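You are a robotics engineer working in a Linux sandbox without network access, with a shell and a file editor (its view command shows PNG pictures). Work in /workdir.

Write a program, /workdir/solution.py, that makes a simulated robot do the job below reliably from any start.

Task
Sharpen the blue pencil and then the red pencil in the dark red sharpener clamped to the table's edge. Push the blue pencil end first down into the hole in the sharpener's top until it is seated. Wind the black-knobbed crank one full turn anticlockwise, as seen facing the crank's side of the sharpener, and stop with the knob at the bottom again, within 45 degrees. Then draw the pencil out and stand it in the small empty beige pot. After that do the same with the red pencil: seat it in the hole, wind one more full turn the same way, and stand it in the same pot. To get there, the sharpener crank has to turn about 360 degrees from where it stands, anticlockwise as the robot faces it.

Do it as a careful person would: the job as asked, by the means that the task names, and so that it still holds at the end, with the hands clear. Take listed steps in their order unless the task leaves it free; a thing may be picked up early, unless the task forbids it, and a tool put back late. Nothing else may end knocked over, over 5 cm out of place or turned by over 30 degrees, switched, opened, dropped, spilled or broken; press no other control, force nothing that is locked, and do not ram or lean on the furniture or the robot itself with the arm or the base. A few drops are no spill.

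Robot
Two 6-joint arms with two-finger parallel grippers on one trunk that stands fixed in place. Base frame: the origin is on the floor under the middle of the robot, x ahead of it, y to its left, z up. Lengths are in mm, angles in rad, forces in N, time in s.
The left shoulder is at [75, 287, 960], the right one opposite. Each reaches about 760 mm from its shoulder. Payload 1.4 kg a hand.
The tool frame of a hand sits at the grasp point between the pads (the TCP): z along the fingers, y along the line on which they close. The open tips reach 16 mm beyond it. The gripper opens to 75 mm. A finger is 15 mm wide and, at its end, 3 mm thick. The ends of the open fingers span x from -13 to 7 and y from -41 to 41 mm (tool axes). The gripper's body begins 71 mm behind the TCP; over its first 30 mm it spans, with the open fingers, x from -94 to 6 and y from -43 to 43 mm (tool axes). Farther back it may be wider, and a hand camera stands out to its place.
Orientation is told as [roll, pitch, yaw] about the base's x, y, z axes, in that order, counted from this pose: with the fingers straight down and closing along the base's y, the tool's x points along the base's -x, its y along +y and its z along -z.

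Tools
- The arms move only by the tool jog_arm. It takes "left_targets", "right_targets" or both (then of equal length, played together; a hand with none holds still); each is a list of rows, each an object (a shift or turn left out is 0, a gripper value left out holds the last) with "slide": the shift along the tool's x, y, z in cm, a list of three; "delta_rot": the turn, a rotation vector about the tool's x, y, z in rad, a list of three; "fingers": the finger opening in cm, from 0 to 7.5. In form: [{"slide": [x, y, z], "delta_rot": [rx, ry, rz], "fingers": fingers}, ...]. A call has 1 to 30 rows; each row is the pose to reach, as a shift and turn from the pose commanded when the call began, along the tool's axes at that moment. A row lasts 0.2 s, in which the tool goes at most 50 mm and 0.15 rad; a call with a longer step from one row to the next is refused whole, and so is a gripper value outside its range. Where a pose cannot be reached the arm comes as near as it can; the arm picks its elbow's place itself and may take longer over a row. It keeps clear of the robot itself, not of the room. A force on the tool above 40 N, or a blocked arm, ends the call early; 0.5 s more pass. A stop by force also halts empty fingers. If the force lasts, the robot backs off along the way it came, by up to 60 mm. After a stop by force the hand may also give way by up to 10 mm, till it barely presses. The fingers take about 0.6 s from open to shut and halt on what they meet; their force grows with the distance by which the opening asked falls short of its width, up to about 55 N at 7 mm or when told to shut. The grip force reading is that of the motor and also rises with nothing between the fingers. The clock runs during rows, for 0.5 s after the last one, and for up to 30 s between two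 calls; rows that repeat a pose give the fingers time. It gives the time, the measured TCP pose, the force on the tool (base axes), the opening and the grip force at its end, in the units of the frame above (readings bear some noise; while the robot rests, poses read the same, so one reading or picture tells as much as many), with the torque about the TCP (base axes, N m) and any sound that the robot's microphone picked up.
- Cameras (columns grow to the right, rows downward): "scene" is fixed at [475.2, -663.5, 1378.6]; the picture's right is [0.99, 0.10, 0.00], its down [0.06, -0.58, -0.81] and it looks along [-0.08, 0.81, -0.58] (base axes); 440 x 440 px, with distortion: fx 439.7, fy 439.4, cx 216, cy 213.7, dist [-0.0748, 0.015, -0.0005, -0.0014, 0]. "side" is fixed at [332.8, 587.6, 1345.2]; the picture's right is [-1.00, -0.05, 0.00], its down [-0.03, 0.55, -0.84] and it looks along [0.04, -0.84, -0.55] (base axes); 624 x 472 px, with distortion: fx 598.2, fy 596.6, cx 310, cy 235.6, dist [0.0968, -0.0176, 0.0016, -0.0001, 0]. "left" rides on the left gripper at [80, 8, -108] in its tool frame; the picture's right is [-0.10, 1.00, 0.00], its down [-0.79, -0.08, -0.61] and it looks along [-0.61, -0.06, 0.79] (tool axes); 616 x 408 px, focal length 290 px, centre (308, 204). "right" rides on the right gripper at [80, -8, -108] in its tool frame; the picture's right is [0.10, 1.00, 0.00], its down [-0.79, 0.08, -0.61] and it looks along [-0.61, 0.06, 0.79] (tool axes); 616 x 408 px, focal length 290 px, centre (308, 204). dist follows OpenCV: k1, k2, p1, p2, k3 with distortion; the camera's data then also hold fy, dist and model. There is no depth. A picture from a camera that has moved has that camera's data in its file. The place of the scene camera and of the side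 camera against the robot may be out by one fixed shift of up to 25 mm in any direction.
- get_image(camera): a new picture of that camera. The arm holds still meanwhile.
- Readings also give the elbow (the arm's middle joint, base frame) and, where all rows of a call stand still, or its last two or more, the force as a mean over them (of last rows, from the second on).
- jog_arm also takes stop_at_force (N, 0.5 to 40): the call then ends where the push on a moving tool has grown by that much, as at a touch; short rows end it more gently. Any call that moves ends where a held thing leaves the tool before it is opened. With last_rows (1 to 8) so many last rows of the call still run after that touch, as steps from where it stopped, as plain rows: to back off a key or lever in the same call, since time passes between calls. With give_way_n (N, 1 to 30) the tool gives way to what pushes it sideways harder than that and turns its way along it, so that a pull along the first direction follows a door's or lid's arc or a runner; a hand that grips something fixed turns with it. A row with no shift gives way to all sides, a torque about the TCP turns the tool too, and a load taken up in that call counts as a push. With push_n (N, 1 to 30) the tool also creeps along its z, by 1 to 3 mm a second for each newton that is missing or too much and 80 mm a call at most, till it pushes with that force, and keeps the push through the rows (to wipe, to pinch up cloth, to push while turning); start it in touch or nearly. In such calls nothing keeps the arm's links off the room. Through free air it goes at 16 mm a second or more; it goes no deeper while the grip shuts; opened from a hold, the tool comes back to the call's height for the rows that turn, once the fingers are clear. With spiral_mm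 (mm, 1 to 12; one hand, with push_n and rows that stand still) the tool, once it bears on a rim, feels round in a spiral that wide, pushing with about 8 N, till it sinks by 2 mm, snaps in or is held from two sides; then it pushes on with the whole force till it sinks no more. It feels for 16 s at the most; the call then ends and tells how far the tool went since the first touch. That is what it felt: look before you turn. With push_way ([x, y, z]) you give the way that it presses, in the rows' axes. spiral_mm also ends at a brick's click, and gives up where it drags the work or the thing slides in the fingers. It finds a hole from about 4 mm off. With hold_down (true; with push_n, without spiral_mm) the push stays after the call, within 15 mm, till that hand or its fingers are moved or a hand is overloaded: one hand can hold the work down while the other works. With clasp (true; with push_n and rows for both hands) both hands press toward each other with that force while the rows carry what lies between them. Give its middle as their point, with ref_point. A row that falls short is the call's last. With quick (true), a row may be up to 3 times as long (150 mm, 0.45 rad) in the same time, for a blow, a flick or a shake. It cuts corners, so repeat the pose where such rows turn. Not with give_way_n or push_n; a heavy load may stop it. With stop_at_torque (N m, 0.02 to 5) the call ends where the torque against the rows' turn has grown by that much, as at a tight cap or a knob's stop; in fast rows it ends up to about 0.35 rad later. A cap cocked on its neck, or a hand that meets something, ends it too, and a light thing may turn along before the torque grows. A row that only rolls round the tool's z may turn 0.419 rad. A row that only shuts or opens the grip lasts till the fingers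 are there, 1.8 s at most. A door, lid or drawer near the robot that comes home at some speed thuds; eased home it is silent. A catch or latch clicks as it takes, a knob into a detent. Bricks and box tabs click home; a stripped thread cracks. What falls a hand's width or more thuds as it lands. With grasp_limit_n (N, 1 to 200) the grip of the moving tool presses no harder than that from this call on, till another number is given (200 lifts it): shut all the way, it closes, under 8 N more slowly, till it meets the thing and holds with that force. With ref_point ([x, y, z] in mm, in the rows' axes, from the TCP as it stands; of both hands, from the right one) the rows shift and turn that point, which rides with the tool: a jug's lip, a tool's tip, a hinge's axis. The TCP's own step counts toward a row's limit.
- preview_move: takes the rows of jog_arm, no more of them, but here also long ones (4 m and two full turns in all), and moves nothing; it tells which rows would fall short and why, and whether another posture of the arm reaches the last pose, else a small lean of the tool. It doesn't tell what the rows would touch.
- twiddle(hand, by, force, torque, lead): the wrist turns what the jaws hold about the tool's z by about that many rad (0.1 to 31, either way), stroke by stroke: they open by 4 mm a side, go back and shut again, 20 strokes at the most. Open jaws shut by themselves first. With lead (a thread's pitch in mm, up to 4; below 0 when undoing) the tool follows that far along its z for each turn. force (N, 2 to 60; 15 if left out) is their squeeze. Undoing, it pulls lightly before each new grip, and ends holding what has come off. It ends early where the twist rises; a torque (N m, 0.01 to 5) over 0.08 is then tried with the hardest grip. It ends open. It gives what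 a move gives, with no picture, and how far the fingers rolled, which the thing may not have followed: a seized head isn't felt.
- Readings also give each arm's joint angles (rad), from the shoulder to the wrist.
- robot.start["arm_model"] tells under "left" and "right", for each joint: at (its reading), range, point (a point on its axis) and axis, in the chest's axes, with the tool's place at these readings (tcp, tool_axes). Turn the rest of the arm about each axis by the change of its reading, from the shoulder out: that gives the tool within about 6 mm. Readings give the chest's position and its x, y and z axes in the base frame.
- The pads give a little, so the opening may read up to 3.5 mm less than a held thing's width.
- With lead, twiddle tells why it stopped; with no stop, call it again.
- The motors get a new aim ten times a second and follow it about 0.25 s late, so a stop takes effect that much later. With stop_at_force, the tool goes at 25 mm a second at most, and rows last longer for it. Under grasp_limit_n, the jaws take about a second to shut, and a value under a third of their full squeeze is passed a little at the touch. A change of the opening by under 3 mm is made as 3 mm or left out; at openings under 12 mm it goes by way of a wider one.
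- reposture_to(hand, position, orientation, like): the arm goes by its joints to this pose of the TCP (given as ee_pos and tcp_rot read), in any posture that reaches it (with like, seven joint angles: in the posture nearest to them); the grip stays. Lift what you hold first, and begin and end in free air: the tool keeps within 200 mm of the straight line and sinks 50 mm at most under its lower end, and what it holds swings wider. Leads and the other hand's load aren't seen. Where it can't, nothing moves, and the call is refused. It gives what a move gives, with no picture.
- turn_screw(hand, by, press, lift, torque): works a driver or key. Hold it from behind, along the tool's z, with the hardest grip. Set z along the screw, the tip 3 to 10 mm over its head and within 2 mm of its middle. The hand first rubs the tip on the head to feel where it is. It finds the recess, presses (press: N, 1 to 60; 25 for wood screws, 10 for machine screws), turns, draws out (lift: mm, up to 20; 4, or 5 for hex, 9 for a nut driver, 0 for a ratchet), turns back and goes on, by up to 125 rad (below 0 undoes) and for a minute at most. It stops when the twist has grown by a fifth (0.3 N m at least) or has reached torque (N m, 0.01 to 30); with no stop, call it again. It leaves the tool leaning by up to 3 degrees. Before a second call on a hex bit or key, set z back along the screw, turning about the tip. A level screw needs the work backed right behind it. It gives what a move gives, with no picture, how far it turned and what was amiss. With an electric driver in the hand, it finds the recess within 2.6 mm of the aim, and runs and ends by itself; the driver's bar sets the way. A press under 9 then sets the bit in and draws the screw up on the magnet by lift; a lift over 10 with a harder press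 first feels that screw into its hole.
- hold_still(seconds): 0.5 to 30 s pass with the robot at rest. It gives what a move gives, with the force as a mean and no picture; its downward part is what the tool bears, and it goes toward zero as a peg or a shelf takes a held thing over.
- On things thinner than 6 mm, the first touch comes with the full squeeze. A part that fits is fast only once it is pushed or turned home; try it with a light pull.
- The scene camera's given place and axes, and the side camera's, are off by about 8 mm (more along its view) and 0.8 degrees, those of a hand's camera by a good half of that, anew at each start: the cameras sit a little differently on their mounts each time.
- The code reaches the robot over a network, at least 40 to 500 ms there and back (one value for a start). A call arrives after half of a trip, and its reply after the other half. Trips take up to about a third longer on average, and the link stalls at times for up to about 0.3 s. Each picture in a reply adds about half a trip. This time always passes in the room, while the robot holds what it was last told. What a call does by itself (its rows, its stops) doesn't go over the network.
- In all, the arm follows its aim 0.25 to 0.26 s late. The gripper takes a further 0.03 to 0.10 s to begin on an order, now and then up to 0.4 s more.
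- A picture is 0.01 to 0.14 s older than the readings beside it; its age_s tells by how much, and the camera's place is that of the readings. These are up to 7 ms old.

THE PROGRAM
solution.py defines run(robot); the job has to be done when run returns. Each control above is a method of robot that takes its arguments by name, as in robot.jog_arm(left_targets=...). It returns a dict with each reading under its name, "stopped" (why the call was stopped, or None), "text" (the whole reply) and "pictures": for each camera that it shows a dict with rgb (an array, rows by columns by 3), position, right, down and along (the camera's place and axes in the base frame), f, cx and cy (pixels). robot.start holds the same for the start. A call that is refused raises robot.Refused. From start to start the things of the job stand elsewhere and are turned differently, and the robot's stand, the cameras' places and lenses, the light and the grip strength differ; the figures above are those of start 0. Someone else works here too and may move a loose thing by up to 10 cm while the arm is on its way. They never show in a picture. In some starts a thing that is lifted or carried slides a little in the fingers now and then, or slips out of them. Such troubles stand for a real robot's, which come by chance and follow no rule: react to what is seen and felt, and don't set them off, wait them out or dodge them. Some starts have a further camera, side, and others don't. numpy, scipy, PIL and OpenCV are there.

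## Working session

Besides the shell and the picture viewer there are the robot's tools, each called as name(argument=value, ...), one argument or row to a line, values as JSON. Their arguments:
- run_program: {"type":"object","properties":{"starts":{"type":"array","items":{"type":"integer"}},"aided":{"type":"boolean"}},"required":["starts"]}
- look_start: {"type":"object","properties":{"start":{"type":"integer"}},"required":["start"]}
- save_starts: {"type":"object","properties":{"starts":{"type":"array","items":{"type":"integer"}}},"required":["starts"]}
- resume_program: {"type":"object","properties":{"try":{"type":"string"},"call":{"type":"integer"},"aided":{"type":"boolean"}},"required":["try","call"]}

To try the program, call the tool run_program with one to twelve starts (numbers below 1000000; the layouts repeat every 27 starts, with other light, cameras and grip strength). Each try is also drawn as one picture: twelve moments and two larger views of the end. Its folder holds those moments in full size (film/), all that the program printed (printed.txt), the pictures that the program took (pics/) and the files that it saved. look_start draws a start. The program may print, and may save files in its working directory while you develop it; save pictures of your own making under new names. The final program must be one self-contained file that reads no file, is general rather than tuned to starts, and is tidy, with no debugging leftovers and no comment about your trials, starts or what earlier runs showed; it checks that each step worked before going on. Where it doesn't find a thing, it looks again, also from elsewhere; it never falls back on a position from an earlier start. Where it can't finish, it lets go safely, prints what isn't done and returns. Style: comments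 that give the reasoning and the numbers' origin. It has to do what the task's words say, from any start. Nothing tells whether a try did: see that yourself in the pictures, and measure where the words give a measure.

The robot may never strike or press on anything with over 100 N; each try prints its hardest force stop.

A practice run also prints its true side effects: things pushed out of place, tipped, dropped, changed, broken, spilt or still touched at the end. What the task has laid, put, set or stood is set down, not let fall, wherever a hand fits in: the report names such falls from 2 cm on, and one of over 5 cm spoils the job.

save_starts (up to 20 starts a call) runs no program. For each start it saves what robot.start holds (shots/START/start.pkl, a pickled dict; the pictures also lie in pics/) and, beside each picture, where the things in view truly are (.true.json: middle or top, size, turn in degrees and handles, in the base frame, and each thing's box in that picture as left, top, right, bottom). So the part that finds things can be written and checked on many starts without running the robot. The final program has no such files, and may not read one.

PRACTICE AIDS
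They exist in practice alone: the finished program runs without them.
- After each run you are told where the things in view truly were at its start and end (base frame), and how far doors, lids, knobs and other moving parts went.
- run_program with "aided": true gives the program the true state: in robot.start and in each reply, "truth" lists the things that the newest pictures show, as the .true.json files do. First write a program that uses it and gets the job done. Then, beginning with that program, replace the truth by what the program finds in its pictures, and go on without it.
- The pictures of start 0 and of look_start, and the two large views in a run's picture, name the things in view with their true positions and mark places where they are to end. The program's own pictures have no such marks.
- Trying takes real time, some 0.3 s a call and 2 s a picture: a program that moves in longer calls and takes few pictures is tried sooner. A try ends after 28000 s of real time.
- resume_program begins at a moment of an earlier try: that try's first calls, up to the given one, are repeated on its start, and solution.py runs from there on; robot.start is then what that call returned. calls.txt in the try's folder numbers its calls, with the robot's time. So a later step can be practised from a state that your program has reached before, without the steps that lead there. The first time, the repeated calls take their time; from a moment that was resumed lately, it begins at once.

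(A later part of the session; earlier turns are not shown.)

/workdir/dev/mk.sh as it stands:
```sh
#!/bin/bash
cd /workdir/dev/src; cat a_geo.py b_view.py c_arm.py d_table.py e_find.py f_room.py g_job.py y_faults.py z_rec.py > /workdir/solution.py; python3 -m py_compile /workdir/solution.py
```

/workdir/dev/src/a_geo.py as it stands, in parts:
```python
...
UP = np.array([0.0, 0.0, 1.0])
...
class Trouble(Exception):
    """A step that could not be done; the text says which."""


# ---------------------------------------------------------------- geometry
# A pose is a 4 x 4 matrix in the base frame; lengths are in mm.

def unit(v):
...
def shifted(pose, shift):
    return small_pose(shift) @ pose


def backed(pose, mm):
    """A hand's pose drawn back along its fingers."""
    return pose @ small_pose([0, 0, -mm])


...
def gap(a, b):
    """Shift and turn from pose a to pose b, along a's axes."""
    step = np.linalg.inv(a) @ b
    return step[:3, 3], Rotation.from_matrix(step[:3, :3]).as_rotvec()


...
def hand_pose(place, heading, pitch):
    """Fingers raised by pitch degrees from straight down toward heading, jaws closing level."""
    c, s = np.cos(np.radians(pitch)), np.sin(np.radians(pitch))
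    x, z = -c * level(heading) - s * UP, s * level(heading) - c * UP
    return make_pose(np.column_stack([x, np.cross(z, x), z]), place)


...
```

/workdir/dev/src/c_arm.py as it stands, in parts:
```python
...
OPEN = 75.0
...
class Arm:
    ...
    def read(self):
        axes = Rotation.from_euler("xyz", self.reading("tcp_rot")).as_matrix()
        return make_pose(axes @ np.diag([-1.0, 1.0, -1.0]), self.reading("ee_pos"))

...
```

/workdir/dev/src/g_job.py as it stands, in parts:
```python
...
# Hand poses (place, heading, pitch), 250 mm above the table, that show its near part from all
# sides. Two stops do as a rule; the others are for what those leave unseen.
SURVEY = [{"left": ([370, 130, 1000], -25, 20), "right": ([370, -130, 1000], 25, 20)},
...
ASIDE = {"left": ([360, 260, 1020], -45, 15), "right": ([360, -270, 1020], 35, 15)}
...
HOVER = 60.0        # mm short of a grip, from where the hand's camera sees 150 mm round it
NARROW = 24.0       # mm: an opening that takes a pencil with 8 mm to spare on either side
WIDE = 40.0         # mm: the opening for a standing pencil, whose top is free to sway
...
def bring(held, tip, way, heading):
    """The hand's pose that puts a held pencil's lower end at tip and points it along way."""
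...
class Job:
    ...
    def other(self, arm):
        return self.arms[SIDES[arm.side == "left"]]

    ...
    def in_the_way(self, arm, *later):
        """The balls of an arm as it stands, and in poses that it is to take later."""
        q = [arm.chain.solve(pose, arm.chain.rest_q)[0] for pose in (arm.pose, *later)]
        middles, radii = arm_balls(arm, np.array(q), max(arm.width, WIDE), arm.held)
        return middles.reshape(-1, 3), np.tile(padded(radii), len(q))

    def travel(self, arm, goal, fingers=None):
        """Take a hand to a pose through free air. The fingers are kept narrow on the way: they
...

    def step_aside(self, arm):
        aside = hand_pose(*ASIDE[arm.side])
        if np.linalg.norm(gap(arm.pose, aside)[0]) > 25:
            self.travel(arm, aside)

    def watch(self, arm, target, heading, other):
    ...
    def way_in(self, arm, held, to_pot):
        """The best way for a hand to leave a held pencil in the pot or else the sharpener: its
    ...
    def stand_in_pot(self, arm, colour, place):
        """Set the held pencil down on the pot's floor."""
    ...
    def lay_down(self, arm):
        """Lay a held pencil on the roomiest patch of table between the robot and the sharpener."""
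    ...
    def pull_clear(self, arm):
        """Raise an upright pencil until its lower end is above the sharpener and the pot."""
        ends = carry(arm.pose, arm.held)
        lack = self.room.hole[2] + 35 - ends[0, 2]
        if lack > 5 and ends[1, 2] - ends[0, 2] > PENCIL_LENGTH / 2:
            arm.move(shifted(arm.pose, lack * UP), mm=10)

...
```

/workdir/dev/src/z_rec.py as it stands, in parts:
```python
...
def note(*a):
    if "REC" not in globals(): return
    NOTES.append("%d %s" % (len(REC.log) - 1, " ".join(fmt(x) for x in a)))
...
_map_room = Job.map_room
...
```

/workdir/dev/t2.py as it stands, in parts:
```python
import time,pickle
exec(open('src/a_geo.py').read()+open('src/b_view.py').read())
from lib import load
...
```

```bash
cd /workdir/dev; sed -n 341,650p src/g_job.py; cat src/y_faults.py src/z_rec.py
```

```text
            if np.linalg.norm((grasp - arm.pose)[:3, 3]) > 15:
                raise Trouble(f"something keeps the hand from the {colour} pencil")
        return ends

    def pick(self, colour):
        """Take a pencil that lies on the table."""
        ends = self.room.pencils.pop(colour)
        arm, grasp, held = self.choose_grip(colour, self.grips_lying(ends), NARROW)
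        self.step_aside(self.other(arm))
        self.travel(arm, shifted(grasp, HOVER * UP), NARROW)
        try:
            ends = self.reach_down(arm, colour, grasp, held)
        except Trouble:
            arm.move(shifted(grasp, HOVER * UP), mm=15)
            raise
        self.close_on(arm, colour, ends, HOVER * UP)

    def draw(self, colour):
        """Take a pencil that stands in the sharpener or the pot, and draw it out along itself."""
        guess = self.room.pencils.pop(colour)
        arm, grasp, _ = self.choose_grip(colour, self.grips_standing(guess), WIDE)
        self.room.pencils[colour] = guess       # an obstacle on the way there
        self.step_aside(self.other(arm))
        self.travel(arm, backed(grasp, HOVER), WIDE)
        del self.room.pencils[colour]
        ends = find_pencil(self.look(*SIDES, *self.fixed), colour, guess,
                           lambda ends: ((ends - guess) / [[2], [8]]).ravel(), 20)
        if ends is None:
            raise Trouble(f"the {colour} pencil is not where it stood")
        note("draw", (ends - guess).ravel(), heading_of(grasp[:3, 2]))
        way = unit(ends[1] - ends[0])
        ends -= way * (way @ (ends[0] - guess[0]))      # it still rests on the same floor
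        grasp = shifted(grasp, [0.2, 0.8] @ (ends - guess))
        arm.nudge(backed(grasp, 30), mm=12)
        arm.nudge(backed(grasp, 12), mm=8)
        arm.settle(grasp, 3, 2)
        self.close_on(arm, colour, ends, way * (self.room.hole[2] + 45 - ends[0, 2]))

    # ---- leaving a pencil

    def lower(self, arm, spot, rises, share):
        """Take the held pencil's lower end down over a spot. Each step makes up for that share
        of what the last one strayed. None goes up: while the joints keep their direction, their
        friction stays the same and the pencil tracks to a millimetre."""
        for rise in rises:
            lack = spot + rise * UP - carry(arm.pose, arm.held[0])
            stopped = arm.shift([share * lack[0], share * lack[1], min(lack[2], 0)])
            note("   down", rise, carry(arm.pose, arm.held[0]) - spot - rise * UP, "lag", (arm.read() - arm.aim)[2, 3], arm.reading("wrist_force"), arm.width)
            # Friction alone holds the hand up to 15 mm above its command.
            if stopped or (arm.read() - arm.aim)[2, 3] > 25:
                raise Trouble("the pencil did not go down freely")

    def hover(self, arm, colour, to_pot, place, rise):
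        """Bring a held pencil that high above its place, and measure it there, and the pot if
        it is bound for that. The other hand looks on from two sides, or more if need be."""
        tip, way, heading = place
        watcher, mouth = self.other(arm), self.room.pot if to_pot else self.room.hole
        self.step_aside(watcher)
        down = bring(arm.held, tip, way, heading)
        self.travel(arm, shifted(down, rise * UP))
        views, taken = [], self.in_the_way(arm, down, backed(down, HOVER))
        for angle in (110, 55, 85, 25):
            self.watch(watcher, mouth, heading + angle * np.sign(OWN_HEADING[watcher.side]), taken)
            views += self.look(watcher.side)
            if len(views) > 1:
                every = views + self.look(*self.fixed)
                slid = self.see_held(arm, colour, every, 30)
                moved = self.see_pot(every) if to_pot else 0
                if slid is None or moved is None:
                    continue
                if slid > 25 or moved > 5:
                    raise Trouble("the pot has been moved" if moved > 5 else
                                  f"the {colour} pencil has shifted in the fingers")
                return
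        raise Trouble(f"the {colour} pencil was not seen over its place")

    def let_go(self, arm, colour, width, see):
        """Open the hand, draw it back and see that the pencil stands."""
        arm.held = None
        arm.grip(width)
        arm.move(backed(arm.pose, HOVER), mm=12)
        ends = see(colour, self.look(*SIDES, *self.fixed))
        if ends is None:
            raise Trouble(f"the {colour} pencil was not seen where it was left")
        self.room.pencils[colour] = ends

    def seat(self, arm, colour, place):
        """Push the held pencil down the sharpener's hole."""
        hole, cameras = self.room.hole, [self.other(arm).side] + self.fixed
        self.hover(arm, colour, False, place, BORE_DEPTH + 55)
        arm.nudge(bring(arm.held, hole + 34 * UP, *place[1:]))
        for rises in ((26, 20), (15, 11)):
            self.lower(arm, hole, rises, 1)
            slid = self.see_held(arm, colour, self.look(*cameras), 10)
            if slid is None or slid > 6:
                raise Trouble(f"the {colour} pencil has shifted in the fingers")
        self.lower(arm, hole, (7, 3, -1, -6, -14, -22), 1)
        slid = self.see_held(arm, colour, self.look(*cameras), 20)
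        if slid is None or not inside(carry(arm.pose, arm.held), hole, 6, 10):
            raise Trouble(f"the {colour} pencil missed the hole")
        # Two aims 6 mm past the bore's floor press the pencil home with a few newtons. Half of
        # that is taken back, so that the hand doesn't spring when it opens.
        self.lower(arm, hole, (-30, -BORE_DEPTH, -BORE_DEPTH - 6, -BORE_DEPTH - 6), 0.5)
        arm.shift(5 * UP)
        self.let_go(arm, colour, NARROW, self.see_in_hole)

    def stand_in_pot(self, arm, colour, place):
        """Set the held pencil down on the pot's floor."""
        tip, way, heading = place
        self.hover(arm, colour, True, place, POT_DEPTH + 45)
        arm.nudge(bring(arm.held, tip + (POT_DEPTH + 25) * UP, way, heading))
        self.lower(arm, tip, (POT_DEPTH + 14, POT_DEPTH + 4, POT_DEPTH - 8, 50, 35), 0.5)
        views = self.look(*SIDES, *self.fixed)
        self.see_pot(views)
        self.see_held(arm, colour, views, 15)
        if not inside(carry(arm.pose, arm.held), self.room.pot, POT_INSIDE, 0):
            raise Trouble(f"the {colour} pencil missed the pot")
        self.lower(arm, tip, (20, 10, 4), 0.5)
        # The floor shows in that the pencil stops following. What the aim went too deep is taken
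        # back, or the hand would spring as it opens and flick the pencil across the pot.
        for rise in (0, -3, -6):
            self.lower(arm, tip, [rise], 0.5)
            excess = carry(arm.pose, arm.held[0])[2] - tip[2] - rise
            if excess > 1.5:
                arm.shift(excess * UP)
                break
        note("release")
        self.let_go(arm, colour, WIDE, self.see_in_pot)

    def lay_down(self, arm):
        """Lay a held pencil on the roomiest patch of table between the robot and the sharpener."""
        poses = [bring(arm.held, [self.room.hole[0] - back, self.room.hole[1] - side,
                                  self.table.height + PENCIL_WIDTH]
                       - PENCIL_LENGTH / 2 * level(heading), level(heading), heading)
                 for back, side, heading in itertools.product(
                     (40, 80, 120), (60, 100, 140, 180), range(-120, 121, 30))]
        # The fingertips are meant to reach the table, so the room is judged a little above it.
        ease = self.room.ease(arm, shifted(np.array(poses), 15 * UP), NARROW, arm.held)
        if ease.max() < 0:
            raise Trouble("there is no room to lay the pencil down")
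        pose = poses[np.argmax(ease)]
        self.step_aside(self.other(arm))
        self.travel(arm, shifted(pose, HOVER * UP))
        for rise in (25, 8, -2):
            arm.nudge(shifted(pose, rise * UP), mm=10)
        arm.held = None
        arm.grip(NARROW)
        arm.move(shifted(pose, HOVER * UP), mm=12)

    def pull_clear(self, arm):
        """Raise an upright pencil until its lower end is above the sharpener and the pot."""
        ends = carry(arm.pose, arm.held)
        lack = self.room.hole[2] + 35 - ends[0, 2]
        if lack > 5 and ends[1, 2] - ends[0, 2] > PENCIL_LENGTH / 2:
            arm.move(shifted(arm.pose, lack * UP), mm=10)

    def leave(self, arm, colour):
        """Take a held pencil where it is due. If this grip can't, the sharpener or the table
        holds it while the hand takes another."""
        self.pull_clear(arm)
        for to_pot in (True, False) if colour in self.sharp else (False,):
            _, ease, place = self.way_in(arm, arm.held, to_pot)
            note("leave", ease, place)
            if ease > 0:
                return (self.stand_in_pot if to_pot else self.seat)(arm, colour, place)
        self.lay_down(arm)

    # ---- the crank

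    def wind(self, goal):
        """Wind the crank to that many degrees. Its knob doesn't spin, and would roll out of the
        pads if the hand kept its attitude. So the hand turns with the crank, stroke by stroke."""
        room = self.room
        axis = unit((room.knob - room.hole) * [1, 1, 0])        # anticlockwise for the robot
        pivot = room.knob + CRANK_RADIUS * UP
        # At 40 degrees of pitch the hand's camera clears the table; with the knob 8 mm beyond
        # the TCP, the fingertips clear the crank's arm.
        attitude = hand_pose(2 * axis, heading_of(-axis), 40) @ small_pose([3, 0, -8])

        def turned(degrees):
            return small_pose(pivot, np.radians(degrees) * axis) @ small_pose(-pivot)

        def on_knob(knob, roll):
            return small_pose(knob, np.radians(roll) * axis) @ attitude

        def angle_of(knob):
            angle = np.degrees(np.arctan2(np.cross(UP, axis) @ (knob - pivot), pivot[2] - knob[2]))
            return self.angle + (angle - self.angle + 180) % 360 - 180

        # The arm, and the roll at a stroke's start, that keep the joints farthest from their ends.
        def comfort(choice):
            arm, roll = choice
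            poses = [on_knob(carry(turned(angle), room.knob), roll + more)
                     for angle in range(0, 360, 45) for more in (0, STROKE)]
            return arm.slack(arm.chain.solve(np.array(poses), arm.chain.rest_q)[0]).min()

        arm, roll = max(itertools.product(self.arms.values(), (-25, -35)), key=comfort)
        note("wind", arm.side, roll, comfort((arm, roll)))
        self.step_aside(self.other(arm))
        knob = carry(turned(self.angle), room.knob)
        self.travel(arm, shifted(backed(on_knob(knob, 0), 50), 20 * UP), 30)
        for _ in range(12):
            arm.move(backed(on_knob(knob, roll), 32), mm=15, rad=0.14)
            for reach in (18, 45):
                seen = find_knob(self.look(arm.side), knob, (0, reach, reach))
                if seen is not None and abs(np.linalg.norm(seen - pivot) - CRANK_RADIUS) < 8:
                    break
                arm.move(backed(on_knob(knob, roll / 2), 60), mm=15)
            else:
                raise Trouble("the crank's knob was not seen")
            self.angle = angle_of(seen)
            note("knob", self.angle, seen - knob, np.linalg.norm(seen - pivot), truth_of(self, "sharpener crank").get("now"))
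            left, strayed, knob = goal - self.angle, np.linalg.norm(seen - knob), seen
            if abs(left) < 12:      # a quarter of what the task allows
                arm.move(shifted(backed(arm.pose, 30), 30 * UP), mm=15)
                return
            grasp = on_knob(knob, roll)
            if strayed > 6 or reach > 18:
                arm.move(backed(grasp, 32), mm=15, rad=0.14)
            arm.nudge(backed(grasp, 14), mm=8)
            arm.settle(grasp, 2.5, 2)
            arm.grip(0)
            hold = in_hand(arm.pose, knob)
            note("   grip", arm.width, hold)
            if abs(arm.width - 2 * KNOB_RADIUS) < 4:
                span = left / np.ceil(abs(left) / (STROKE + 8))
                arm.move(*[turned(span * k / 8) @ grasp for k in range(1, 9)], rad=0.14)
                note("   stroke", span, angle_of(carry(arm.pose, hold)) - self.angle, arm.width, np.concatenate(gap(turned(span) @ grasp, arm.pose)), arm.reading("wrist_force"), arm.reading("wrist_torque") * 10)
                self.angle = angle_of(carry(arm.pose, hold))
                knob = carry(turned(self.angle), room.knob)
                arm.move(arm.pose)      # so that the hand doesn't spring on when it opens
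            arm.grip(30)
            arm.move(backed(arm.pose, 32), mm=10)
        raise Trouble("the crank did not go round")

    # ---- the whole

    def advance(self, colour):
        """Do the step that a pencil is due for, going by where it is."""
        room, sharp = self.room, colour in self.sharp
        for arm in self.arms.values():
            if arm.held is not None:
                return self.leave(arm, colour)
        ends = room.pencils.get(colour)
        if ends is None:
            room.pencils[colour] = self.search(colour)
        elif sharp and inside(ends, room.pot, POT_OUTSIDE, POT_DEPTH - 20):
            self.potted.append(colour)
        elif not sharp and inside(ends, room.hole, FUNNEL_RADIUS, BORE_DEPTH - 10):
            self.wind(360 * (len(self.sharp) + 1))
            self.sharp.append(colour)
        elif ends[1, 2] - ends[0, 2] > PENCIL_LENGTH / 2:
            self.draw(colour)
        else:
            self.pick(colour)

    def see_through(self, colour):
        """Six steps do a pencil; the rest of the count is for mending what goes wrong."""
        troubles, self.setbacks = [], 0
        for _ in range(40):
            try:
                self.advance(colour)
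            except Trouble as why:
                note("TROUBLE", why)
                troubles.append(str(why))
                self.setbacks = troubles.count(str(why))
                if self.setbacks > 5:
                    raise
                print(f"Trying again: {why}.")
            if colour in self.potted:
                return
        raise Trouble(f"the {colour} pencil kept going astray")

    def work(self):
        self.survey()
        for colour in COLOURS:
            self.see_through(colour)
        # With the hands out of the way, see that both pencils still stand in the pot.
        for colour in COLOURS:
            self.potted.remove(colour)
            del self.room.pencils[colour]
            self.see_through(colour)

    def withdraw(self):
        """Lay down whatever is still held, and take both hands away from the work."""
        for arm in self.arms.values():
            if arm.held is not None:
                self.pull_clear(arm)
                self.lay_down(arm)
        for arm in self.arms.values():
            self.step_aside(arm)


def run(robot):
    job = Job(robot)
    for part in (job.work, job.withdraw):
        try:
            part()
        except Trouble as why:
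            print(f"Stopped: {why}.")
        if job.room is None:
            break
    for colour in COLOURS:
        print(f"The {colour} pencil is {'' if colour in job.sharp else 'NOT '}sharpened and "
              f"{'stands' if colour in job.potted else 'does NOT stand'} in the pot.")


DRAW = ("move", "close_on", "draw"); LIFT = ("move", "close_on", "pick"); CARRY = ("move", "travel", "hover")
FAULTS_HERE = {
    62: dict(noside=True, drop=[(DRAW, 1, 0.3)]),
    63: dict(drop=[(DRAW, 1, 0.9)]),
    64: dict(drop=[(CARRY, 1, 0.35), (DRAW, 2, 0.6)]),
    65: dict(drop=[(CARRY, 2, 0.5)]),
    66: dict(noside=True, drop=[(CARRY, 3, 0.6)]),
    67: dict(drop=[(CARRY, 4, 0.95)]),
    68: dict(drop=[(CARRY, 1, 0.7)]),
    69: dict(drop=[(CARRY, 4, 0.3)]),
}


# ---- development recorder (not part of the final program)
import os, re, inspect, pickle, time, traceback, types, resource
np.set_printoptions(precision=1, suppress=True, linewidth=250)
VIEWS = []; NOTES = []; WORST = []
def fmt(x):
    if isinstance(x, (float, np.floating)): return "%.2f" % x if abs(x) < 3 else "%.1f" % x
    if isinstance(x, np.ndarray): return fmt(x.tolist())
    if isinstance(x, dict): return "{" + " ".join("%s:%s" % (k, fmt(v)) for k, v in x.items()) + "}"
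    if isinstance(x, (list, tuple)): return "[" + " ".join("%.1f" % v if isinstance(v, float) else fmt(v) for v in x) + "]"
    return str(x)
def note(*a):
    if "REC" not in globals(): return
    NOTES.append("%d %s" % (len(REC.log) - 1, " ".join(fmt(x) for x in a)))
def note_view(v): VIEWS.append((len(REC.log) - 1, v))  if len(VIEWS) < 8 else VIEWS.append((len(REC.log) - 1, types.SimpleNamespace(name=v.name, pose=v.pose)))
def truth_of(job, name):
    for x in REC.truth or []:
        if x["name"] == name: return x
    return {}
def note_truth(job, colour, ends):
    H = truth_of(job, "sharpener hole")
    if H: note_truth.off = job.room.hole - H["top"] - 38 * UP
    for x in REC.truth or []:
        if "pencil" in x["name"]:
            d = ends.mean(0) - note_truth.off - x["centre"]
            if np.linalg.norm(d) < 40: note("   est-truth", d, "tilt", x.get("tilt"), "z", x.get("foot_top_z"))
FAULTS = FAULTS_HERE
_map_room = Job.map_room
def map_room(self, views):
    _map_room(self, views)
    self.room.pot = self.room.pot + REC.fault.get("potshift", 0)
Job.map_room = map_room
class Recorder:
    def __init__(self, robot):
        self._r = robot; self.start = robot.start; self.Refused = robot.Refused
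        m = re.search(r"start(\d+)", os.getcwd()); NOTES.append("0 cwd " + os.getcwd())
        self.fault = dict(FAULTS.get(int(m[1]) if m else -1, {})); self.count = {}
        if self.fault.get("noside"):
            robot.start["pictures"].pop("side", None)
        self.log = [("start", {}, robot.start)]; self.truth = robot.start.get("truth")
    def __getattr__(self, name):
        f = getattr(self._r, name)
        def g(**kw):
            stack = [fr.function for fr in inspect.stack(0)]
            for need, nth, frac in self.fault.get("drop", []):
                rows = kw.get("left_targets") or kw.get("right_targets")
                if name == "jog_arm" and stack[3:3 + len(need)] == list(need):
                    self.count[need, nth] = self.count.get((need, nth), 0) + 1
                    if self.count[need, nth] == nth:
                        k = int(frac * len(rows)); note("INJECT drop", need, k, len(rows))
                        rows[k:] = [dict(rows[k], fingers=w) for w in (2.0, 2.0, 2.0, 0, 0, 0, 0)][:30 - k]
                        res = f(**kw); res["stopped"] = "the held thing left the tool"; self.log.append((name, kw, res)); return res
            res = f(**kw); lean = dict(res)
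            if len(self.log) > 9 and res.get("pictures"): lean["pictures"] = {k: {**v, "rgb": None} for k, v in res["pictures"].items()}
            self.log.append((name, kw, lean))
            if "out of reach" in res.get("text", ""): note("REACH", [l[:220] for l in res["text"].split("\n") if "out of reach" in l])
            if "heard" in res.get("text", ""): note("HEARD", [l[:220] for l in res["text"].split("\n") if "heard" in l])
            if res.get("truth"): self.truth = res["truth"]
            if res.get("stopped"): note("STOPPED", res["stopped"])
            return res
        return g
_run = run
def run(robot):
    global REC
    REC = Recorder(robot)
    try: _run(REC)
    except Exception: note(traceback.format_exc()); print(traceback.format_exc()[-400:])
    finally:
        note("rss MB", resource.getrusage(resource.RUSAGE_SELF).ru_maxrss // 1024, "cpu", time.process_time())
        pickle.dump(REC.log, open("log.pkl", "wb"))
        pickle.dump([(i, v.name, v.pose) for i, v in VIEWS], open("views.pkl", "wb"))
        open("notes.txt", "w").write("\n".join(NOTES) + "\n")
```

```bash
cd /workdir/dev; cp -r src src_ctx4; python3 - <<'EOF'
import re
p='src/g_job.py'; s=open(p).read()
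s=s.replace('''    def step_aside(self, arm):
        aside = hand_pose(*ASIDE[arm.side])
        if np.linalg.norm(gap(arm.pose, aside)[0]) > 25:
            self.travel(arm, aside)
''','''    def step_aside(self, arm, *later):
        """Take a hand to where it waits, or farther out if the other needs that room, as it
        stands or for these later poses."""
        near = hand_pose(*ASIDE[arm.side])
        poses = [near, shifted(near, [-30, 120 * np.sign(near[1, 3]), 30])]
        ease = self.room.ease(arm, poses, OPEN, other=self.in_the_way(self.other(arm), *later))
        aside = poses[int(ease[0] < 0 and ease[1] > ease[0])]
        if aside is not near: note("far aside", arm.side, ease)  # dev
        if np.linalg.norm(gap(arm.pose, aside)[0]) > 25:
            self.travel(arm, aside)
''')
s=s.replace('''        self.step_aside(self.other(arm))
        self.travel(arm, shifted(grasp, HOVER * UP), NARROW)''','''        self.step_aside(self.other(arm), grasp)
        self.travel(arm, shifted(grasp, HOVER * UP), NARROW)''')
s=s.replace('''        self.step_aside(self.other(arm))
        self.travel(arm, backed(grasp, HOVER), WIDE)''','''        self.step_aside(self.other(arm), grasp, backed(grasp, HOVER))
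        self.travel(arm, backed(grasp, HOVER), WIDE)''')
s=s.replace('''        self.step_aside(watcher)
        down = bring(arm.held, tip, way, heading)
''','''        down = bring(arm.held, tip, way, heading)
        self.step_aside(watcher, shifted(down, rise * UP))
''')
s=s.replace('''        self.step_aside(self.other(arm))
        self.travel(arm, shifted(pose, HOVER * UP))''','''        self.step_aside(self.other(arm), pose)
        self.travel(arm, shifted(pose, HOVER * UP))''')
s=s.replace('''            except Trouble as why:
                note("TROUBLE", why)''','''            except SETBACKS as why:
                note("TROUBLE", why, "" if isinstance(why, Trouble) else traceback.format_exc())''')
s=s.replace('''        except Trouble as why:
            print(f"Stopped: {why}.")''','''        except SETBACKS as why:
            print(f"Stopped: {why}.")''')
s=s.replace('''                except Trouble as why:
                    print(f"Looking again: {why}.")''','''                except SETBACKS as why:
                    print(f"Looking again: {why}.")''')
s=s.replace('''sides. Two stops do as a rule; the others are for what those leave unseen.''','''sides. The last two stops are only for what the first two leave unseen.''')
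open(p,'w').write(s)
p='src/a_geo.py'; s=open(p).read()
s=s.replace('''    """A step that could not be done; the text says which."""
''','''    """A step that could not be done; the text says which."""


# A fit to a picture that shows too little ends in one of the other two, and is retried as well.
SETBACKS = (Trouble, ValueError, cv2.error)
''')
open(p,'w').write(s)
EOF
python3 -c "
import numpy as np; print(np.linalg.LinAlgError.__mro__, np.__version__)"; ls /workdir/runs | tail -20; cat st.py | head -40
```

```text
(<class 'numpy.linalg.LinAlgError'>, <class 'ValueError'>, <class 'Exception'>, <class 'BaseException'>, <class 'object'>) 2.3.5
013_start50
013_start51
013_start52
013_start53
015_start54
015_start55
015_start56
015_start57
015_start58
015_start59
015_start60
015_start61
016_start62
016_start63
016_start64
016_start65
016_start66
016_start67
016_start68
016_start69
# st.py RUNPREFIX : one-line verdicts + anomalies
import sys,glob,re
for d in sorted(glob.glob(f'/workdir/runs/{sys.argv[1]}*'),key=lambda d:int(d.split('start')[-1])):
    try: L=open(d+'/notes.txt').read().split('\n')
    except Exception: print(d[14:],'NO NOTES'); continue
    print('==',d[14:],[l for l in L if 'rss' in l])
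    for l in L:
        m=re.search(r'travel \S+ tries (\d+) lack (\S+) ends (\S+) (\S+)',l)
        if any(k in l for k in('TROUBLE','INJECT','found see_l','found see_in_h','REACH','HEARD','STOPPED','Traceback','Error')) or (m and (float(m[2])<-5 or min(float(m[3]),float(m[4]))<3)): print('  ',l[:170])
```

View /workdir/start0/pics/000_side.png

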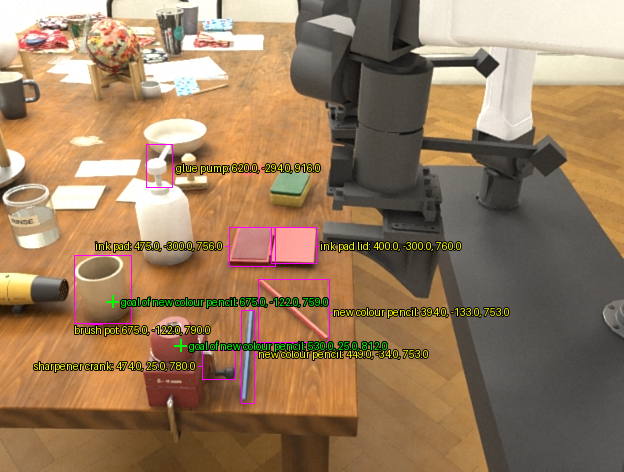

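```bash
cd /workdir/dev; cat > src/y_faults.py <<'EOF'


FAULTS_HERE = {
    70: dict(lay=[1], survey=2),
    71: dict(lay=[2, 5]),
    72: dict(giveup=1, noside=True),
    73: dict(giveup=4),
    74: dict(potfirst=[1]),
    75: dict(potfirst=[3], noside=True),
    76: dict(lay=[3], survey=1, noside=True),
    77: dict(lay=[4], noside=True),
}
EOF
python3 - <<'EOF'
p='src/z_rec.py'; s=open(p).read()
s=s.replace('''    _map_room(self, views)
''','''    _map_room(self, views)
    if REC.fault.get("survey", 0) > 0:
        REC.fault["survey"] -= 1; self.room = None; note("INJECT survey"); raise Trouble("injected")
''')
s=s.replace('''class Recorder:''','''_leave = Job.leave; LEAVES = [0]
def leave(self, arm, colour):
    LEAVES[0] += 1
    if LEAVES[0] in REC.fault.get("lay", []):
        note("INJECT lay"); self.pull_clear(arm); return self.lay_down(arm)
    if LEAVES[0] >= REC.fault.get("giveup", 999):
        note("INJECT giveup"); raise Trouble("injected")
    if LEAVES[0] in REC.fault.get("potfirst", []):
        note("INJECT potfirst"); self.pull_clear(arm); _, ease, place = self.way_in(arm, arm.held, True); note("leave", ease, place)
        if ease > 0: return self.stand_in_pot(arm, colour, place)
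    return _leave(self, arm, colour)
Job.leave = leave
class Recorder:''')
open(p,'w').write(s)
EOF
./mk.sh
```

```text
(no output)
```

run_program(
  starts=[70,71,72,73,74,75,76,77],
  aided=true,
)

```text
start 70: the program ran to its end; ended at 499 s after 379 calls; force stops 0; side effects: none; picture: runs/017_start70/film.png
truly, at the start (base frame, mm): new colour pencil middle [449.0, 16.0, 753.0], turned -146.0 degrees; sharpener hole top [530.0, 75.0, 812.0], turned 180.0 degrees; sharpener crank middle [474.0, 75.0, 780.0], turned to 0.0 degrees (shut -7200.0, open 7200.0); brush pot middle [620.0, -122.0, 790.0], turned -158.0 degrees; new colour pencil middle [394.0, -83.0, 753.0], turned -59.0 degrees; ink pad lid middle [400.0, -250.0, 760.0], turned to 180.0 degrees (shut 0.0, open 180.0); ink pad middle [475.0, -250.0, 756.0], turned 180.0 degrees; glue pump middle [620.0, -244.0, 916.0], slid to -0.0 (shut 0.0, open 13.0); shavings drawer middle [530.0, 69.0, 763.0], slid to 0.0 (shut 0.0, open 50.0); glue pump bottle middle [620.0, -230.0, 817.0], turned 0.0 degrees; sponge middle [420.0, -450.0, 766.0]
truly, at the end (base frame, mm): new colour pencil middle [619.0, -96.0, 843.0], turned 42.0 degrees; sharpener hole top [530.0, 75.0, 812.0], turned 180.0 degrees; sharpener crank middle [474.0, 76.0, 780.0], turned to 718.5 degrees (shut -7200.0, open 7200.0); brush pot middle [620.0, -122.0, 790.0], turned -158.0 degrees; new colour pencil middle [593.0, -121.0, 843.0], turned 4.0 degrees; ink pad lid middle [400.0, -250.0, 760.0], turned to 180.0 degrees (shut 0.0, open 180.0); ink pad middle [475.0, -250.0, 756.0], turned 180.0 degrees; glue pump middle [620.0, -244.0, 916.0], slid to -0.0 (shut 0.0, open 13.0); sponge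 middle [420.0, -450.0, 766.0]; glue pump bottle middle [620.0, -230.0, 817.0], turned 0.0 degrees; shavings drawer middle [530.0, 69.0, 763.0], slid to 0.0 (shut 0.0, open 50.0); rubber stamp middle [630.0, -470.0, 788.0], turned -170.0 degrees
truly, parts that move: sharpener crank turns from -7200 (shut) to 7200 (open) degrees: 0 at the start, 0 to 718.5 on the way, 718.5 at the end; ink pad lid turns from 0 (shut) to 180 (open) degrees: 180 at the start, 180 to 180 on the way, 180 at the end; glue pump slides from 0 (shut) to 13 (open) mm: -0 at the start, -0 to -0 on the way, -0 at the end; shavings drawer slides from 0 (shut) to 50 (open) mm: 0 at the start, 0 to 0 on the way, 0 at the end; dryer switch slides from 0 (shut) to 9 (open) mm: 0 at the start, 0 to 0 on the way, 0 at the end
Looking again: injected.
Looking again: injected.
The blue pencil is sharpened and stands in the pot.
The red pencil is sharpened and stands in the pot.

start 71: the program ran to its end; ended at 557 s after 395 calls; force stops 0; side effects: none; picture: runs/017_start71/film.png
truly, at the start (base frame, mm): new colour pencil middle [449.0, 66.0, 753.0], turned -146.0 degrees; sharpener hole top [530.0, 125.0, 812.0], turned 180.0 degrees; sharpener crank middle [474.0, 125.0, 780.0], turned to 0.0 degrees (shut -7200.0, open 7200.0); brush pot middle [577.0, -53.0, 790.0], turned 144.0 degrees; new colour pencil middle [394.0, -33.0, 753.0], turned -59.0 degrees; ink pad lid middle [400.0, -200.0, 760.0], turned to 180.0 degrees (shut 0.0, open 180.0); shavings drawer middle [530.0, 119.0, 763.0], slid to 0.0 (shut 0.0, open 50.0); ink pad middle [475.0, -200.0, 756.0], turned 180.0 degrees; glue pump middle [620.0, -194.0, 916.0], slid to -0.0 (shut 0.0, open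 13.0); glue pump bottle middle [620.0, -180.0, 817.0], turned 0.0 degrees; sponge middle [420.0, -400.0, 766.0]
truly, at the end (base frame, mm): new colour pencil middle [596.0, -35.0, 843.0], turned -94.0 degrees; sharpener hole top [530.0, 125.0, 812.0], turned 180.0 degrees; sharpener crank middle [474.0, 124.0, 780.0], turned to 721.2 degrees (shut -7200.0, open 7200.0); brush pot middle [577.0, -53.0, 790.0], turned 144.0 degrees; new colour pencil middle [558.0, -72.0, 843.0], turned -148.0 degrees; ink pad lid middle [400.0, -200.0, 760.0], turned to 180.0 degrees (shut 0.0, open 180.0); glue pump middle [620.0, -194.0, 916.0], slid to -0.0 (shut 0.0, open 13.0); sponge middle [420.0, -400.0, 766.0]; ink pad middle [475.0, -200.0, 756.0], turned 180.0 degrees; shavings drawer middle [530.0, 119.0, 763.0], slid to 0.0 (shut 0.0, open 50.0); glue pump bottle middle [620.0, -180.0, 817.0], turned 0.0 degrees; rubber stamp middle [630.0, -420.0, 788.0], turned -170.0 degrees
truly, parts that move: sharpener crank turns from -7200 (shut) to 7200 (open) degrees: 0 at the start, 0 to 721.2 on the way, 721.2 at the end; ink pad lid turns from 0 (shut) to 180 (open) degrees: 180 at the start, 180 to 180 on the way, 180 at the end; shavings drawer slides from 0 (shut) to 50 (open) mm: 0 at the start, 0 to 0 on the way, 0 at the end; glue pump slides from 0 (shut) to 13 (open) mm: -0 at the start, -0 to -0 on the way, -0 at the end; dryer switch slides from 0 (shut) to 9 (open) mm: 0 at the start, 0 to 0 on the way, 0 at the end
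The blue pencil is sharpened and stands in the pot.
The red pencil is sharpened and stands in the pot.

start 72: the program ran to its end; ended at 66 s after 29 calls; force stops 0; side effects: none; picture: runs/017_start72/film.png
truly, at the start (base frame, mm): new colour pencil middle [399.0, 16.0, 753.0], turned -146.0 degrees; sharpener hole top [480.0, 75.0, 812.0], turned 180.0 degrees; sharpener crank middle [424.0, 75.0, 780.0], turned to 0.0 degrees (shut -7200.0, open 7200.0); brush pot middle [540.0, -44.0, 790.0], turned 154.0 degrees; new colour pencil middle [344.0, -83.0, 753.0], turned -59.0 degrees; ink pad lid middle [350.0, -250.0, 760.0], turned to 180.0 degrees (shut 0.0, open 180.0); glue pump middle [570.0, -244.0, 916.0], slid to -0.0 (shut 0.0, open 13.0); ink pad middle [425.0, -250.0, 756.0], turned 180.0 degrees; shavings drawer middle [480.0, 69.0, 763.0], slid to 0.0 (shut 0.0, open 50.0); glue pump bottle middle [570.0, -230.0, 817.0], turned 0.0 degrees; sponge middle [370.0, -450.0, 766.0]
truly, at the end (base frame, mm): new colour pencil middle [358.0, 14.0, 753.0], turned -152.0 degrees; sharpener hole top [480.0, 75.0, 812.0], turned 180.0 degrees; sharpener crank middle [424.0, 75.0, 780.0], turned to 0.0 degrees (shut -7200.0, open 7200.0); brush pot middle [540.0, -44.0, 790.0], turned 154.0 degrees; new colour pencil middle [344.0, -83.0, 753.0], turned -59.0 degrees; glue pump middle [570.0, -244.0, 916.0], slid to -0.0 (shut 0.0, open 13.0); ink pad lid middle [350.0, -250.0, 760.0], turned to 180.0 degrees (shut 0.0, open 180.0); ink pad middle [425.0, -250.0, 756.0], turned 180.0 degrees; glue pump bottle middle [570.0, -230.0, 817.0], turned 0.0 degrees; sponge middle [370.0, -450.0, 766.0]; shavings drawer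 middle [480.0, 69.0, 763.0], slid to 0.0 (shut 0.0, open 50.0); rubber stamp middle [580.0, -470.0, 788.0], turned -170.0 degrees
truly, parts that move: sharpener crank turns from -7200 (shut) to 7200 (open) degrees: 0 at the start, 0 to 0 on the way, 0 at the end; ink pad lid turns from 0 (shut) to 180 (open) degrees: 180 at the start, 180 to 180 on the way, 180 at the end; glue pump slides from 0 (shut) to 13 (open) mm: -0 at the start, -0 to -0 on the way, -0 at the end; shavings drawer slides from 0 (shut) to 50 (open) mm: 0 at the start, 0 to 0 on the way, 0 at the end; dryer switch slides from 0 (shut) to 9 (open) mm: 0 at the start, 0 to 0 on the way, 0 at the end
Trying again: injected.
Trying again: injected.
Trying again: injected.
Trying again: injected.
Trying again: injected.
Stopped: injected.
The blue pencil is NOT sharpened and does NOT stand in the pot.
The red pencil is NOT sharpened and does NOT stand in the pot.

start 73: the program ran to its end; ended at 427 s after 314 calls; force stops 0; side effects: new pencil is still touched; picture: runs/017_start73/film.png
truly, at the start (base frame, mm): new colour pencil middle [399.0, -34.0, 753.0], turned -146.0 degrees; sharpener hole top [480.0, 25.0, 812.0], turned 180.0 degrees; sharpener crank middle [424.0, 25.0, 780.0], turned to 0.0 degrees (shut -7200.0, open 7200.0); brush pot middle [470.0, -178.0, 790.0], turned -2.0 degrees; new colour pencil middle [344.0, -133.0, 753.0], turned -59.0 degrees; ink pad lid middle [350.0, -300.0, 760.0], turned to 180.0 degrees (shut 0.0, open 180.0); glue pump middle [570.0, -294.0, 916.0], slid to -0.0 (shut 0.0, open 13.0); ink pad middle [425.0, -300.0, 756.0], turned 180.0 degrees; shavings drawer middle [480.0, 19.0, 763.0], slid to 0.0 (shut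 0.0, open 50.0); glue pump bottle middle [570.0, -280.0, 817.0], turned 0.0 degrees; sponge middle [370.0, -500.0, 766.0]
truly, at the end (base frame, mm): new colour pencil middle [496.0, -180.0, 843.0], turned -91.0 degrees; sharpener hole top [480.0, 25.0, 812.0], turned 180.0 degrees; sharpener crank middle [424.0, 25.0, 780.0], turned to 720.2 degrees (shut -7200.0, open 7200.0); brush pot middle [470.0, -178.0, 790.0], turned -2.0 degrees; new colour pencil middle [481.0, 27.0, 974.0], turned 39.0 degrees; glue pump middle [570.0, -294.0, 916.0], slid to -0.0 (shut 0.0, open 13.0); ink pad lid middle [350.0, -300.0, 760.0], turned to 180.0 degrees (shut 0.0, open 180.0); shavings drawer middle [480.0, 19.0, 763.0], slid to 0.0 (shut 0.0, open 50.0); ink pad middle [425.0, -300.0, 756.0], turned 180.0 degrees; glue pump bottle middle [570.0, -280.0, 817.0], turned 0.0 degrees; sponge middle [370.0, -500.0, 766.0]; rubber stamp middle [580.0, -520.0, 788.0], turned -170.0 degrees; dryer switch middle [805.0, -130.0, 808.0], slid to 0.0 (shut 0.0, open 9.0); craft dryer middle [780.0, -130.0, 777.0], turned 180.0 degrees
truly, parts that move: sharpener crank turns from -7200 (shut) to 7200 (open) degrees: 0 at the start, 0 to 720.2 on the way, 720.2 at the end; ink pad lid turns from 0 (shut) to 180 (open) degrees: 180 at the start, 180 to 180 on the way, 180 at the end; glue pump slides from 0 (shut) to 13 (open) mm: -0 at the start, -0 to -0 on the way, -0 at the end; shavings drawer slides from 0 (shut) to 50 (open) mm: 0 at the start, 0 to 0 on the way, 0 at the end; dryer switch slides from 0 (shut) to 9 (open) mm: 0 at the start, 0 to 0 on the way, 0 at the end
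Trying again: the blue pencil is not where it lay.
Trying again: injected.
Trying again: injected.
Trying again: injected.
Trying again: injected.
Trying again: injected.
Stopped: injected.
Stopped: there is no room to lay the pencil down.
The blue pencil is sharpened and stands in the pot.
The red pencil is sharpened and does NOT stand in the pot.

start 74: the program ran to its end; ended at 479 s after 381 calls; force stops 0; side effects: none; picture: runs/017_start74/film.png
truly, at the start (base frame, mm): new colour pencil middle [399.0, 16.0, 753.0], turned -146.0 degrees; sharpener hole top [480.0, 75.0, 812.0], turned -180.0 degrees; sharpener crank middle [424.0, 75.0, 780.0], turned to 0.0 degrees (shut -7200.0, open 7200.0); brush pot middle [622.0, -37.0, 790.0], turned -43.0 degrees; new colour pencil middle [344.0, -83.0, 753.0], turned -59.0 degrees; ink pad lid middle [350.0, -250.0, 760.0], turned to 180.0 degrees (shut 0.0, open 180.0); shavings drawer middle [480.0, 70.0, 763.0], slid to 0.0 (shut 0.0, open 50.0); ink pad middle [425.0, -250.0, 756.0], turned -180.0 degrees; glue pump middle [570.0, -244.0, 916.0], slid to -0.0 (shut 0.0, open 13.0); glue pump bottle middle [570.0, -230.0, 817.0], turned 0.0 degrees
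truly, at the end (base frame, mm): new colour pencil middle [649.0, -37.0, 843.0], turned -50.0 degrees; sharpener hole top [480.0, 75.0, 812.0], turned -180.0 degrees; sharpener crank middle [424.0, 74.0, 780.0], turned to 721.1 degrees (shut -7200.0, open 7200.0); brush pot middle [623.0, -37.0, 790.0], turned -43.0 degrees; new colour pencil middle [604.0, -56.0, 843.0], turned 29.0 degrees; glue pump middle [570.0, -244.0, 916.0], slid to -0.0 (shut 0.0, open 13.0); ink pad lid middle [350.0, -250.0, 760.0], turned to 180.0 degrees (shut 0.0, open 180.0); ink pad middle [425.0, -250.0, 756.0], turned -180.0 degrees; glue pump bottle middle [570.0, -230.0, 817.0], turned 0.0 degrees; sponge middle [370.0, -450.0, 766.0]; shavings drawer middle [480.0, 70.0, 763.0], slid to 0.0 (shut 0.0, open 50.0); rubber stamp middle [580.0, -470.0, 788.0], turned -170.0 degrees
truly, parts that move: sharpener crank turns from -7200 (shut) to 7200 (open) degrees: 0 at the start, 0 to 721.1 on the way, 721.1 at the end; ink pad lid turns from 0 (shut) to 180 (open) degrees: 180 at the start, 180 to 180 on the way, 180 at the end; shavings drawer slides from 0 (shut) to 50 (open) mm: 0 at the start, 0 to 0 on the way, 0 at the end; glue pump slides from 0 (shut) to 13 (open) mm: -0 at the start, -0 to -0 on the way, -0 at the end; dryer switch slides from 0 (shut) to 9 (open) mm: 0 at the start, 0 to 0 on the way, 0 at the end; glue gun trigger slides from 0 (shut) to 13 (open) mm: -0 at the start, -0 to -0 on the way, -0 at the end
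The blue pencil is sharpened and stands in the pot.
The red pencil is sharpened and stands in the pot.

start 75: the program ran to its end; ended at 550 s after 354 calls; force stops 0; side effects: none; picture: runs/017_start75/film.png
truly, at the start (base frame, mm): new colour pencil middle [399.0, 66.0, 753.0], turned -146.0 degrees; sharpener hole top [480.0, 125.0, 812.0], turned -180.0 degrees; sharpener crank middle [424.0, 125.0, 780.0], turned to 0.0 degrees (shut -7200.0, open 7200.0); brush pot middle [675.0, -114.0, 790.0], turned -14.0 degrees; new colour pencil middle [344.0, -33.0, 753.0], turned -59.0 degrees; ink pad lid middle [350.0, -200.0, 760.0], turned to 180.0 degrees (shut 0.0, open 180.0); ink pad middle [425.0, -200.0, 756.0], turned -180.0 degrees; shavings drawer middle [480.0, 120.0, 763.0], slid to 0.0 (shut 0.0, open 50.0); glue pump middle [570.0, -194.0, 916.0], slid to -0.0 (shut 0.0, open 13.0); glue pump bottle middle [570.0, -180.0, 817.0], turned 0.0 degrees; sponge middle [370.0, -400.0, 766.0]
truly, at the end (base frame, mm): new colour pencil middle [679.0, -93.0, 830.0], turned -45.0 degrees; sharpener hole top [480.0, 125.0, 812.0], turned -180.0 degrees; sharpener crank middle [424.0, 125.0, 780.0], turned to 720.5 degrees (shut -7200.0, open 7200.0); brush pot middle [672.0, -116.0, 790.0], turned -19.0 degrees; new colour pencil middle [644.0, -115.0, 842.0], turned -67.0 degrees; glue pump middle [570.0, -194.0, 916.0], slid to -0.0 (shut 0.0, open 13.0); ink pad lid middle [350.0, -200.0, 760.0], turned to 180.0 degrees (shut 0.0, open 180.0); ink pad middle [425.0, -200.0, 756.0], turned -180.0 degrees; sponge middle [370.0, -400.0, 766.0]; glue pump bottle middle [570.0, -180.0, 817.0], turned 0.0 degrees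; shavings drawer middle [480.0, 120.0, 763.0], slid to 0.0 (shut 0.0, open 50.0); rubber stamp middle [580.0, -420.0, 788.0], turned -170.0 degrees; plywood offcut middle [685.0, -400.0, 751.0], turned -94.0 degrees
truly, parts that move: sharpener crank turns from -7200 (shut) to 7200 (open) degrees: 0 at the start, 0 to 720.5 on the way, 720.5 at the end; ink pad lid turns from 0 (shut) to 180 (open) degrees: 180 at the start, 180 to 180 on the way, 180 at the end; shavings drawer slides from 0 (shut) to 50 (open) mm: 0 at the start, 0 to 0 on the way, 0 at the end; glue pump slides from 0 (shut) to 13 (open) mm: -0 at the start, -0 to -0 on the way, -0 at the end; dryer switch slides from 0 (shut) to 9 (open) mm: 0 at the start, 0 to 0 on the way, 0 at the end
The blue pencil is sharpened and stands in the pot.
The red pencil is sharpened and stands in the pot.

start 76: the program ran to its end; ended at 518 s after 363 calls; force stops 0; side effects: none; picture: runs/017_start76/film.png
truly, at the start (base frame, mm): new colour pencil middle [399.0, 16.0, 753.0], turned -146.0 degrees; sharpener hole top [480.0, 75.0, 812.0], turned 180.0 degrees; sharpener crank middle [424.0, 75.0, 780.0], turned to 0.0 degrees (shut -7200.0, open 7200.0); brush pot middle [693.0, 5.0, 790.0], turned -58.0 degrees; new colour pencil middle [344.0, -83.0, 753.0], turned -59.0 degrees; ink pad lid middle [350.0, -250.0, 760.0], turned to 180.0 degrees (shut 0.0, open 180.0); glue pump middle [570.0, -244.0, 916.0], slid to -0.0 (shut 0.0, open 13.0); ink pad middle [425.0, -250.0, 756.0], turned 180.0 degrees; shavings drawer middle [480.0, 69.0, 763.0], slid to 0.0 (shut 0.0, open 50.0); glue pump bottle middle [570.0, -230.0, 817.0], turned 0.0 degrees; sponge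 middle [370.0, -450.0, 766.0]
truly, at the end (base frame, mm): new colour pencil middle [720.0, 5.0, 843.0], turned -118.0 degrees; sharpener hole top [480.0, 75.0, 812.0], turned 180.0 degrees; sharpener crank middle [424.0, 76.0, 780.0], turned to 717.9 degrees (shut -7200.0, open 7200.0); brush pot middle [693.0, 5.0, 790.0], turned -58.0 degrees; new colour pencil middle [691.0, 31.0, 843.0], turned 44.0 degrees; glue pump middle [570.0, -244.0, 916.0], slid to -0.0 (shut 0.0, open 13.0); ink pad lid middle [350.0, -250.0, 760.0], turned to 180.0 degrees (shut 0.0, open 180.0); ink pad middle [425.0, -250.0, 756.0], turned 180.0 degrees; glue pump bottle middle [570.0, -230.0, 817.0], turned 0.0 degrees; sponge middle [370.0, -450.0, 766.0]; shavings drawer middle [480.0, 69.0, 763.0], slid to 0.0 (shut 0.0, open 50.0); rubber stamp middle [580.0, -470.0, 788.0], turned -170.0 degrees
truly, parts that move: sharpener crank turns from -7200 (shut) to 7200 (open) degrees: 0 at the start, 0 to 717.9 on the way, 717.9 at the end; ink pad lid turns from 0 (shut) to 180 (open) degrees: 180 at the start, 180 to 180 on the way, 180 at the end; glue pump slides from 0 (shut) to 13 (open) mm: -0 at the start, -0 to -0 on the way, -0 at the end; shavings drawer slides from 0 (shut) to 50 (open) mm: 0 at the start, 0 to 0 on the way, 0 at the end; dryer switch slides from 0 (shut) to 9 (open) mm: 0 at the start, 0 to 0 on the way, 0 at the end; glue gun trigger slides from 0 (shut) to 13 (open) mm: -0 at the start, -0 to -0 on the way, -0 at the end; glue gun switch slides from 0 (shut) to 9 (open) mm: 0 at the start, 0 to 0 on the way, 0 at the end
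Looking again: injected.
Trying again: the fingers missed the red pencil.
The blue pencil is sharpened and stands in the pot.
The red pencil is sharpened and stands in the pot.

start 77: the program ran to its end; ended at 536 s after 315 calls; force stops 0; side effects: none; picture: runs/017_start77/film.png
truly, at the start (base frame, mm): new colour pencil middle [399.0, 16.0, 753.0], turned -146.0 degrees; sharpener hole top [480.0, 75.0, 812.0], turned 180.0 degrees; sharpener crank middle [424.0, 75.0, 780.0], turned to 0.0 degrees (shut -7200.0, open 7200.0); brush pot middle [579.0, -11.0, 790.0], turned -122.0 degrees; new colour pencil middle [344.0, -83.0, 753.0], turned -59.0 degrees; ink pad lid middle [350.0, -250.0, 760.0], turned to 180.0 degrees (shut 0.0, open 180.0); shavings drawer middle [480.0, 69.0, 763.0], slid to 0.0 (shut 0.0, open 50.0); ink pad middle [425.0, -250.0, 756.0], turned 180.0 degrees; glue pump middle [570.0, -244.0, 916.0], slid to -0.0 (shut 0.0, open 13.0); glue pump bottle middle [570.0, -230.0, 817.0], turned 0.0 degrees; sponge middle [370.0, -450.0, 766.0]
truly, at the end (base frame, mm): new colour pencil middle [606.0, -12.0, 843.0], turned -55.0 degrees; sharpener hole top [480.0, 75.0, 812.0], turned 180.0 degrees; sharpener crank middle [424.0, 75.0, 780.0], turned to 718.7 degrees (shut -7200.0, open 7200.0); brush pot middle [579.0, -11.0, 790.0], turned -122.0 degrees; new colour pencil middle [580.0, -38.0, 843.0], turned 30.0 degrees; glue pump middle [570.0, -244.0, 916.0], slid to -0.0 (shut 0.0, open 13.0); ink pad lid middle [350.0, -250.0, 760.0], turned to 180.0 degrees (shut 0.0, open 180.0); ink pad middle [425.0, -250.0, 756.0], turned 180.0 degrees; glue pump bottle middle [570.0, -230.0, 817.0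], turned 0.0 degrees; sponge middle [370.0, -450.0, 766.0]; shavings drawer middle [480.0, 69.0, 763.0], slid to 0.0 (shut 0.0, open 50.0); rubber stamp middle [580.0, -470.0, 788.0], turned -170.0 degrees
truly, parts that move: sharpener crank turns from -7200 (shut) to 7200 (open) degrees: 0 at the start, 0 to 718.7 on the way, 718.7 at the end; ink pad lid turns from 0 (shut) to 180 (open) degrees: 180 at the start, 180 to 180 on the way, 180 at the end; shavings drawer slides from 0 (shut) to 50 (open) mm: 0 at the start, 0 to 0 on the way, 0 at the end; glue pump slides from 0 (shut) to 13 (open) mm: -0 at the start, -0 to -0 on the way, -0 at the end; dryer switch slides from 0 (shut) to 9 (open) mm: 0 at the start, 0 to 0 on the way, 0 at the end
Trying again: there is no room to lay the pencil down.
The blue pencil is sharpened and stands in the pot.
The red pencil is sharpened and stands in the pot.
```

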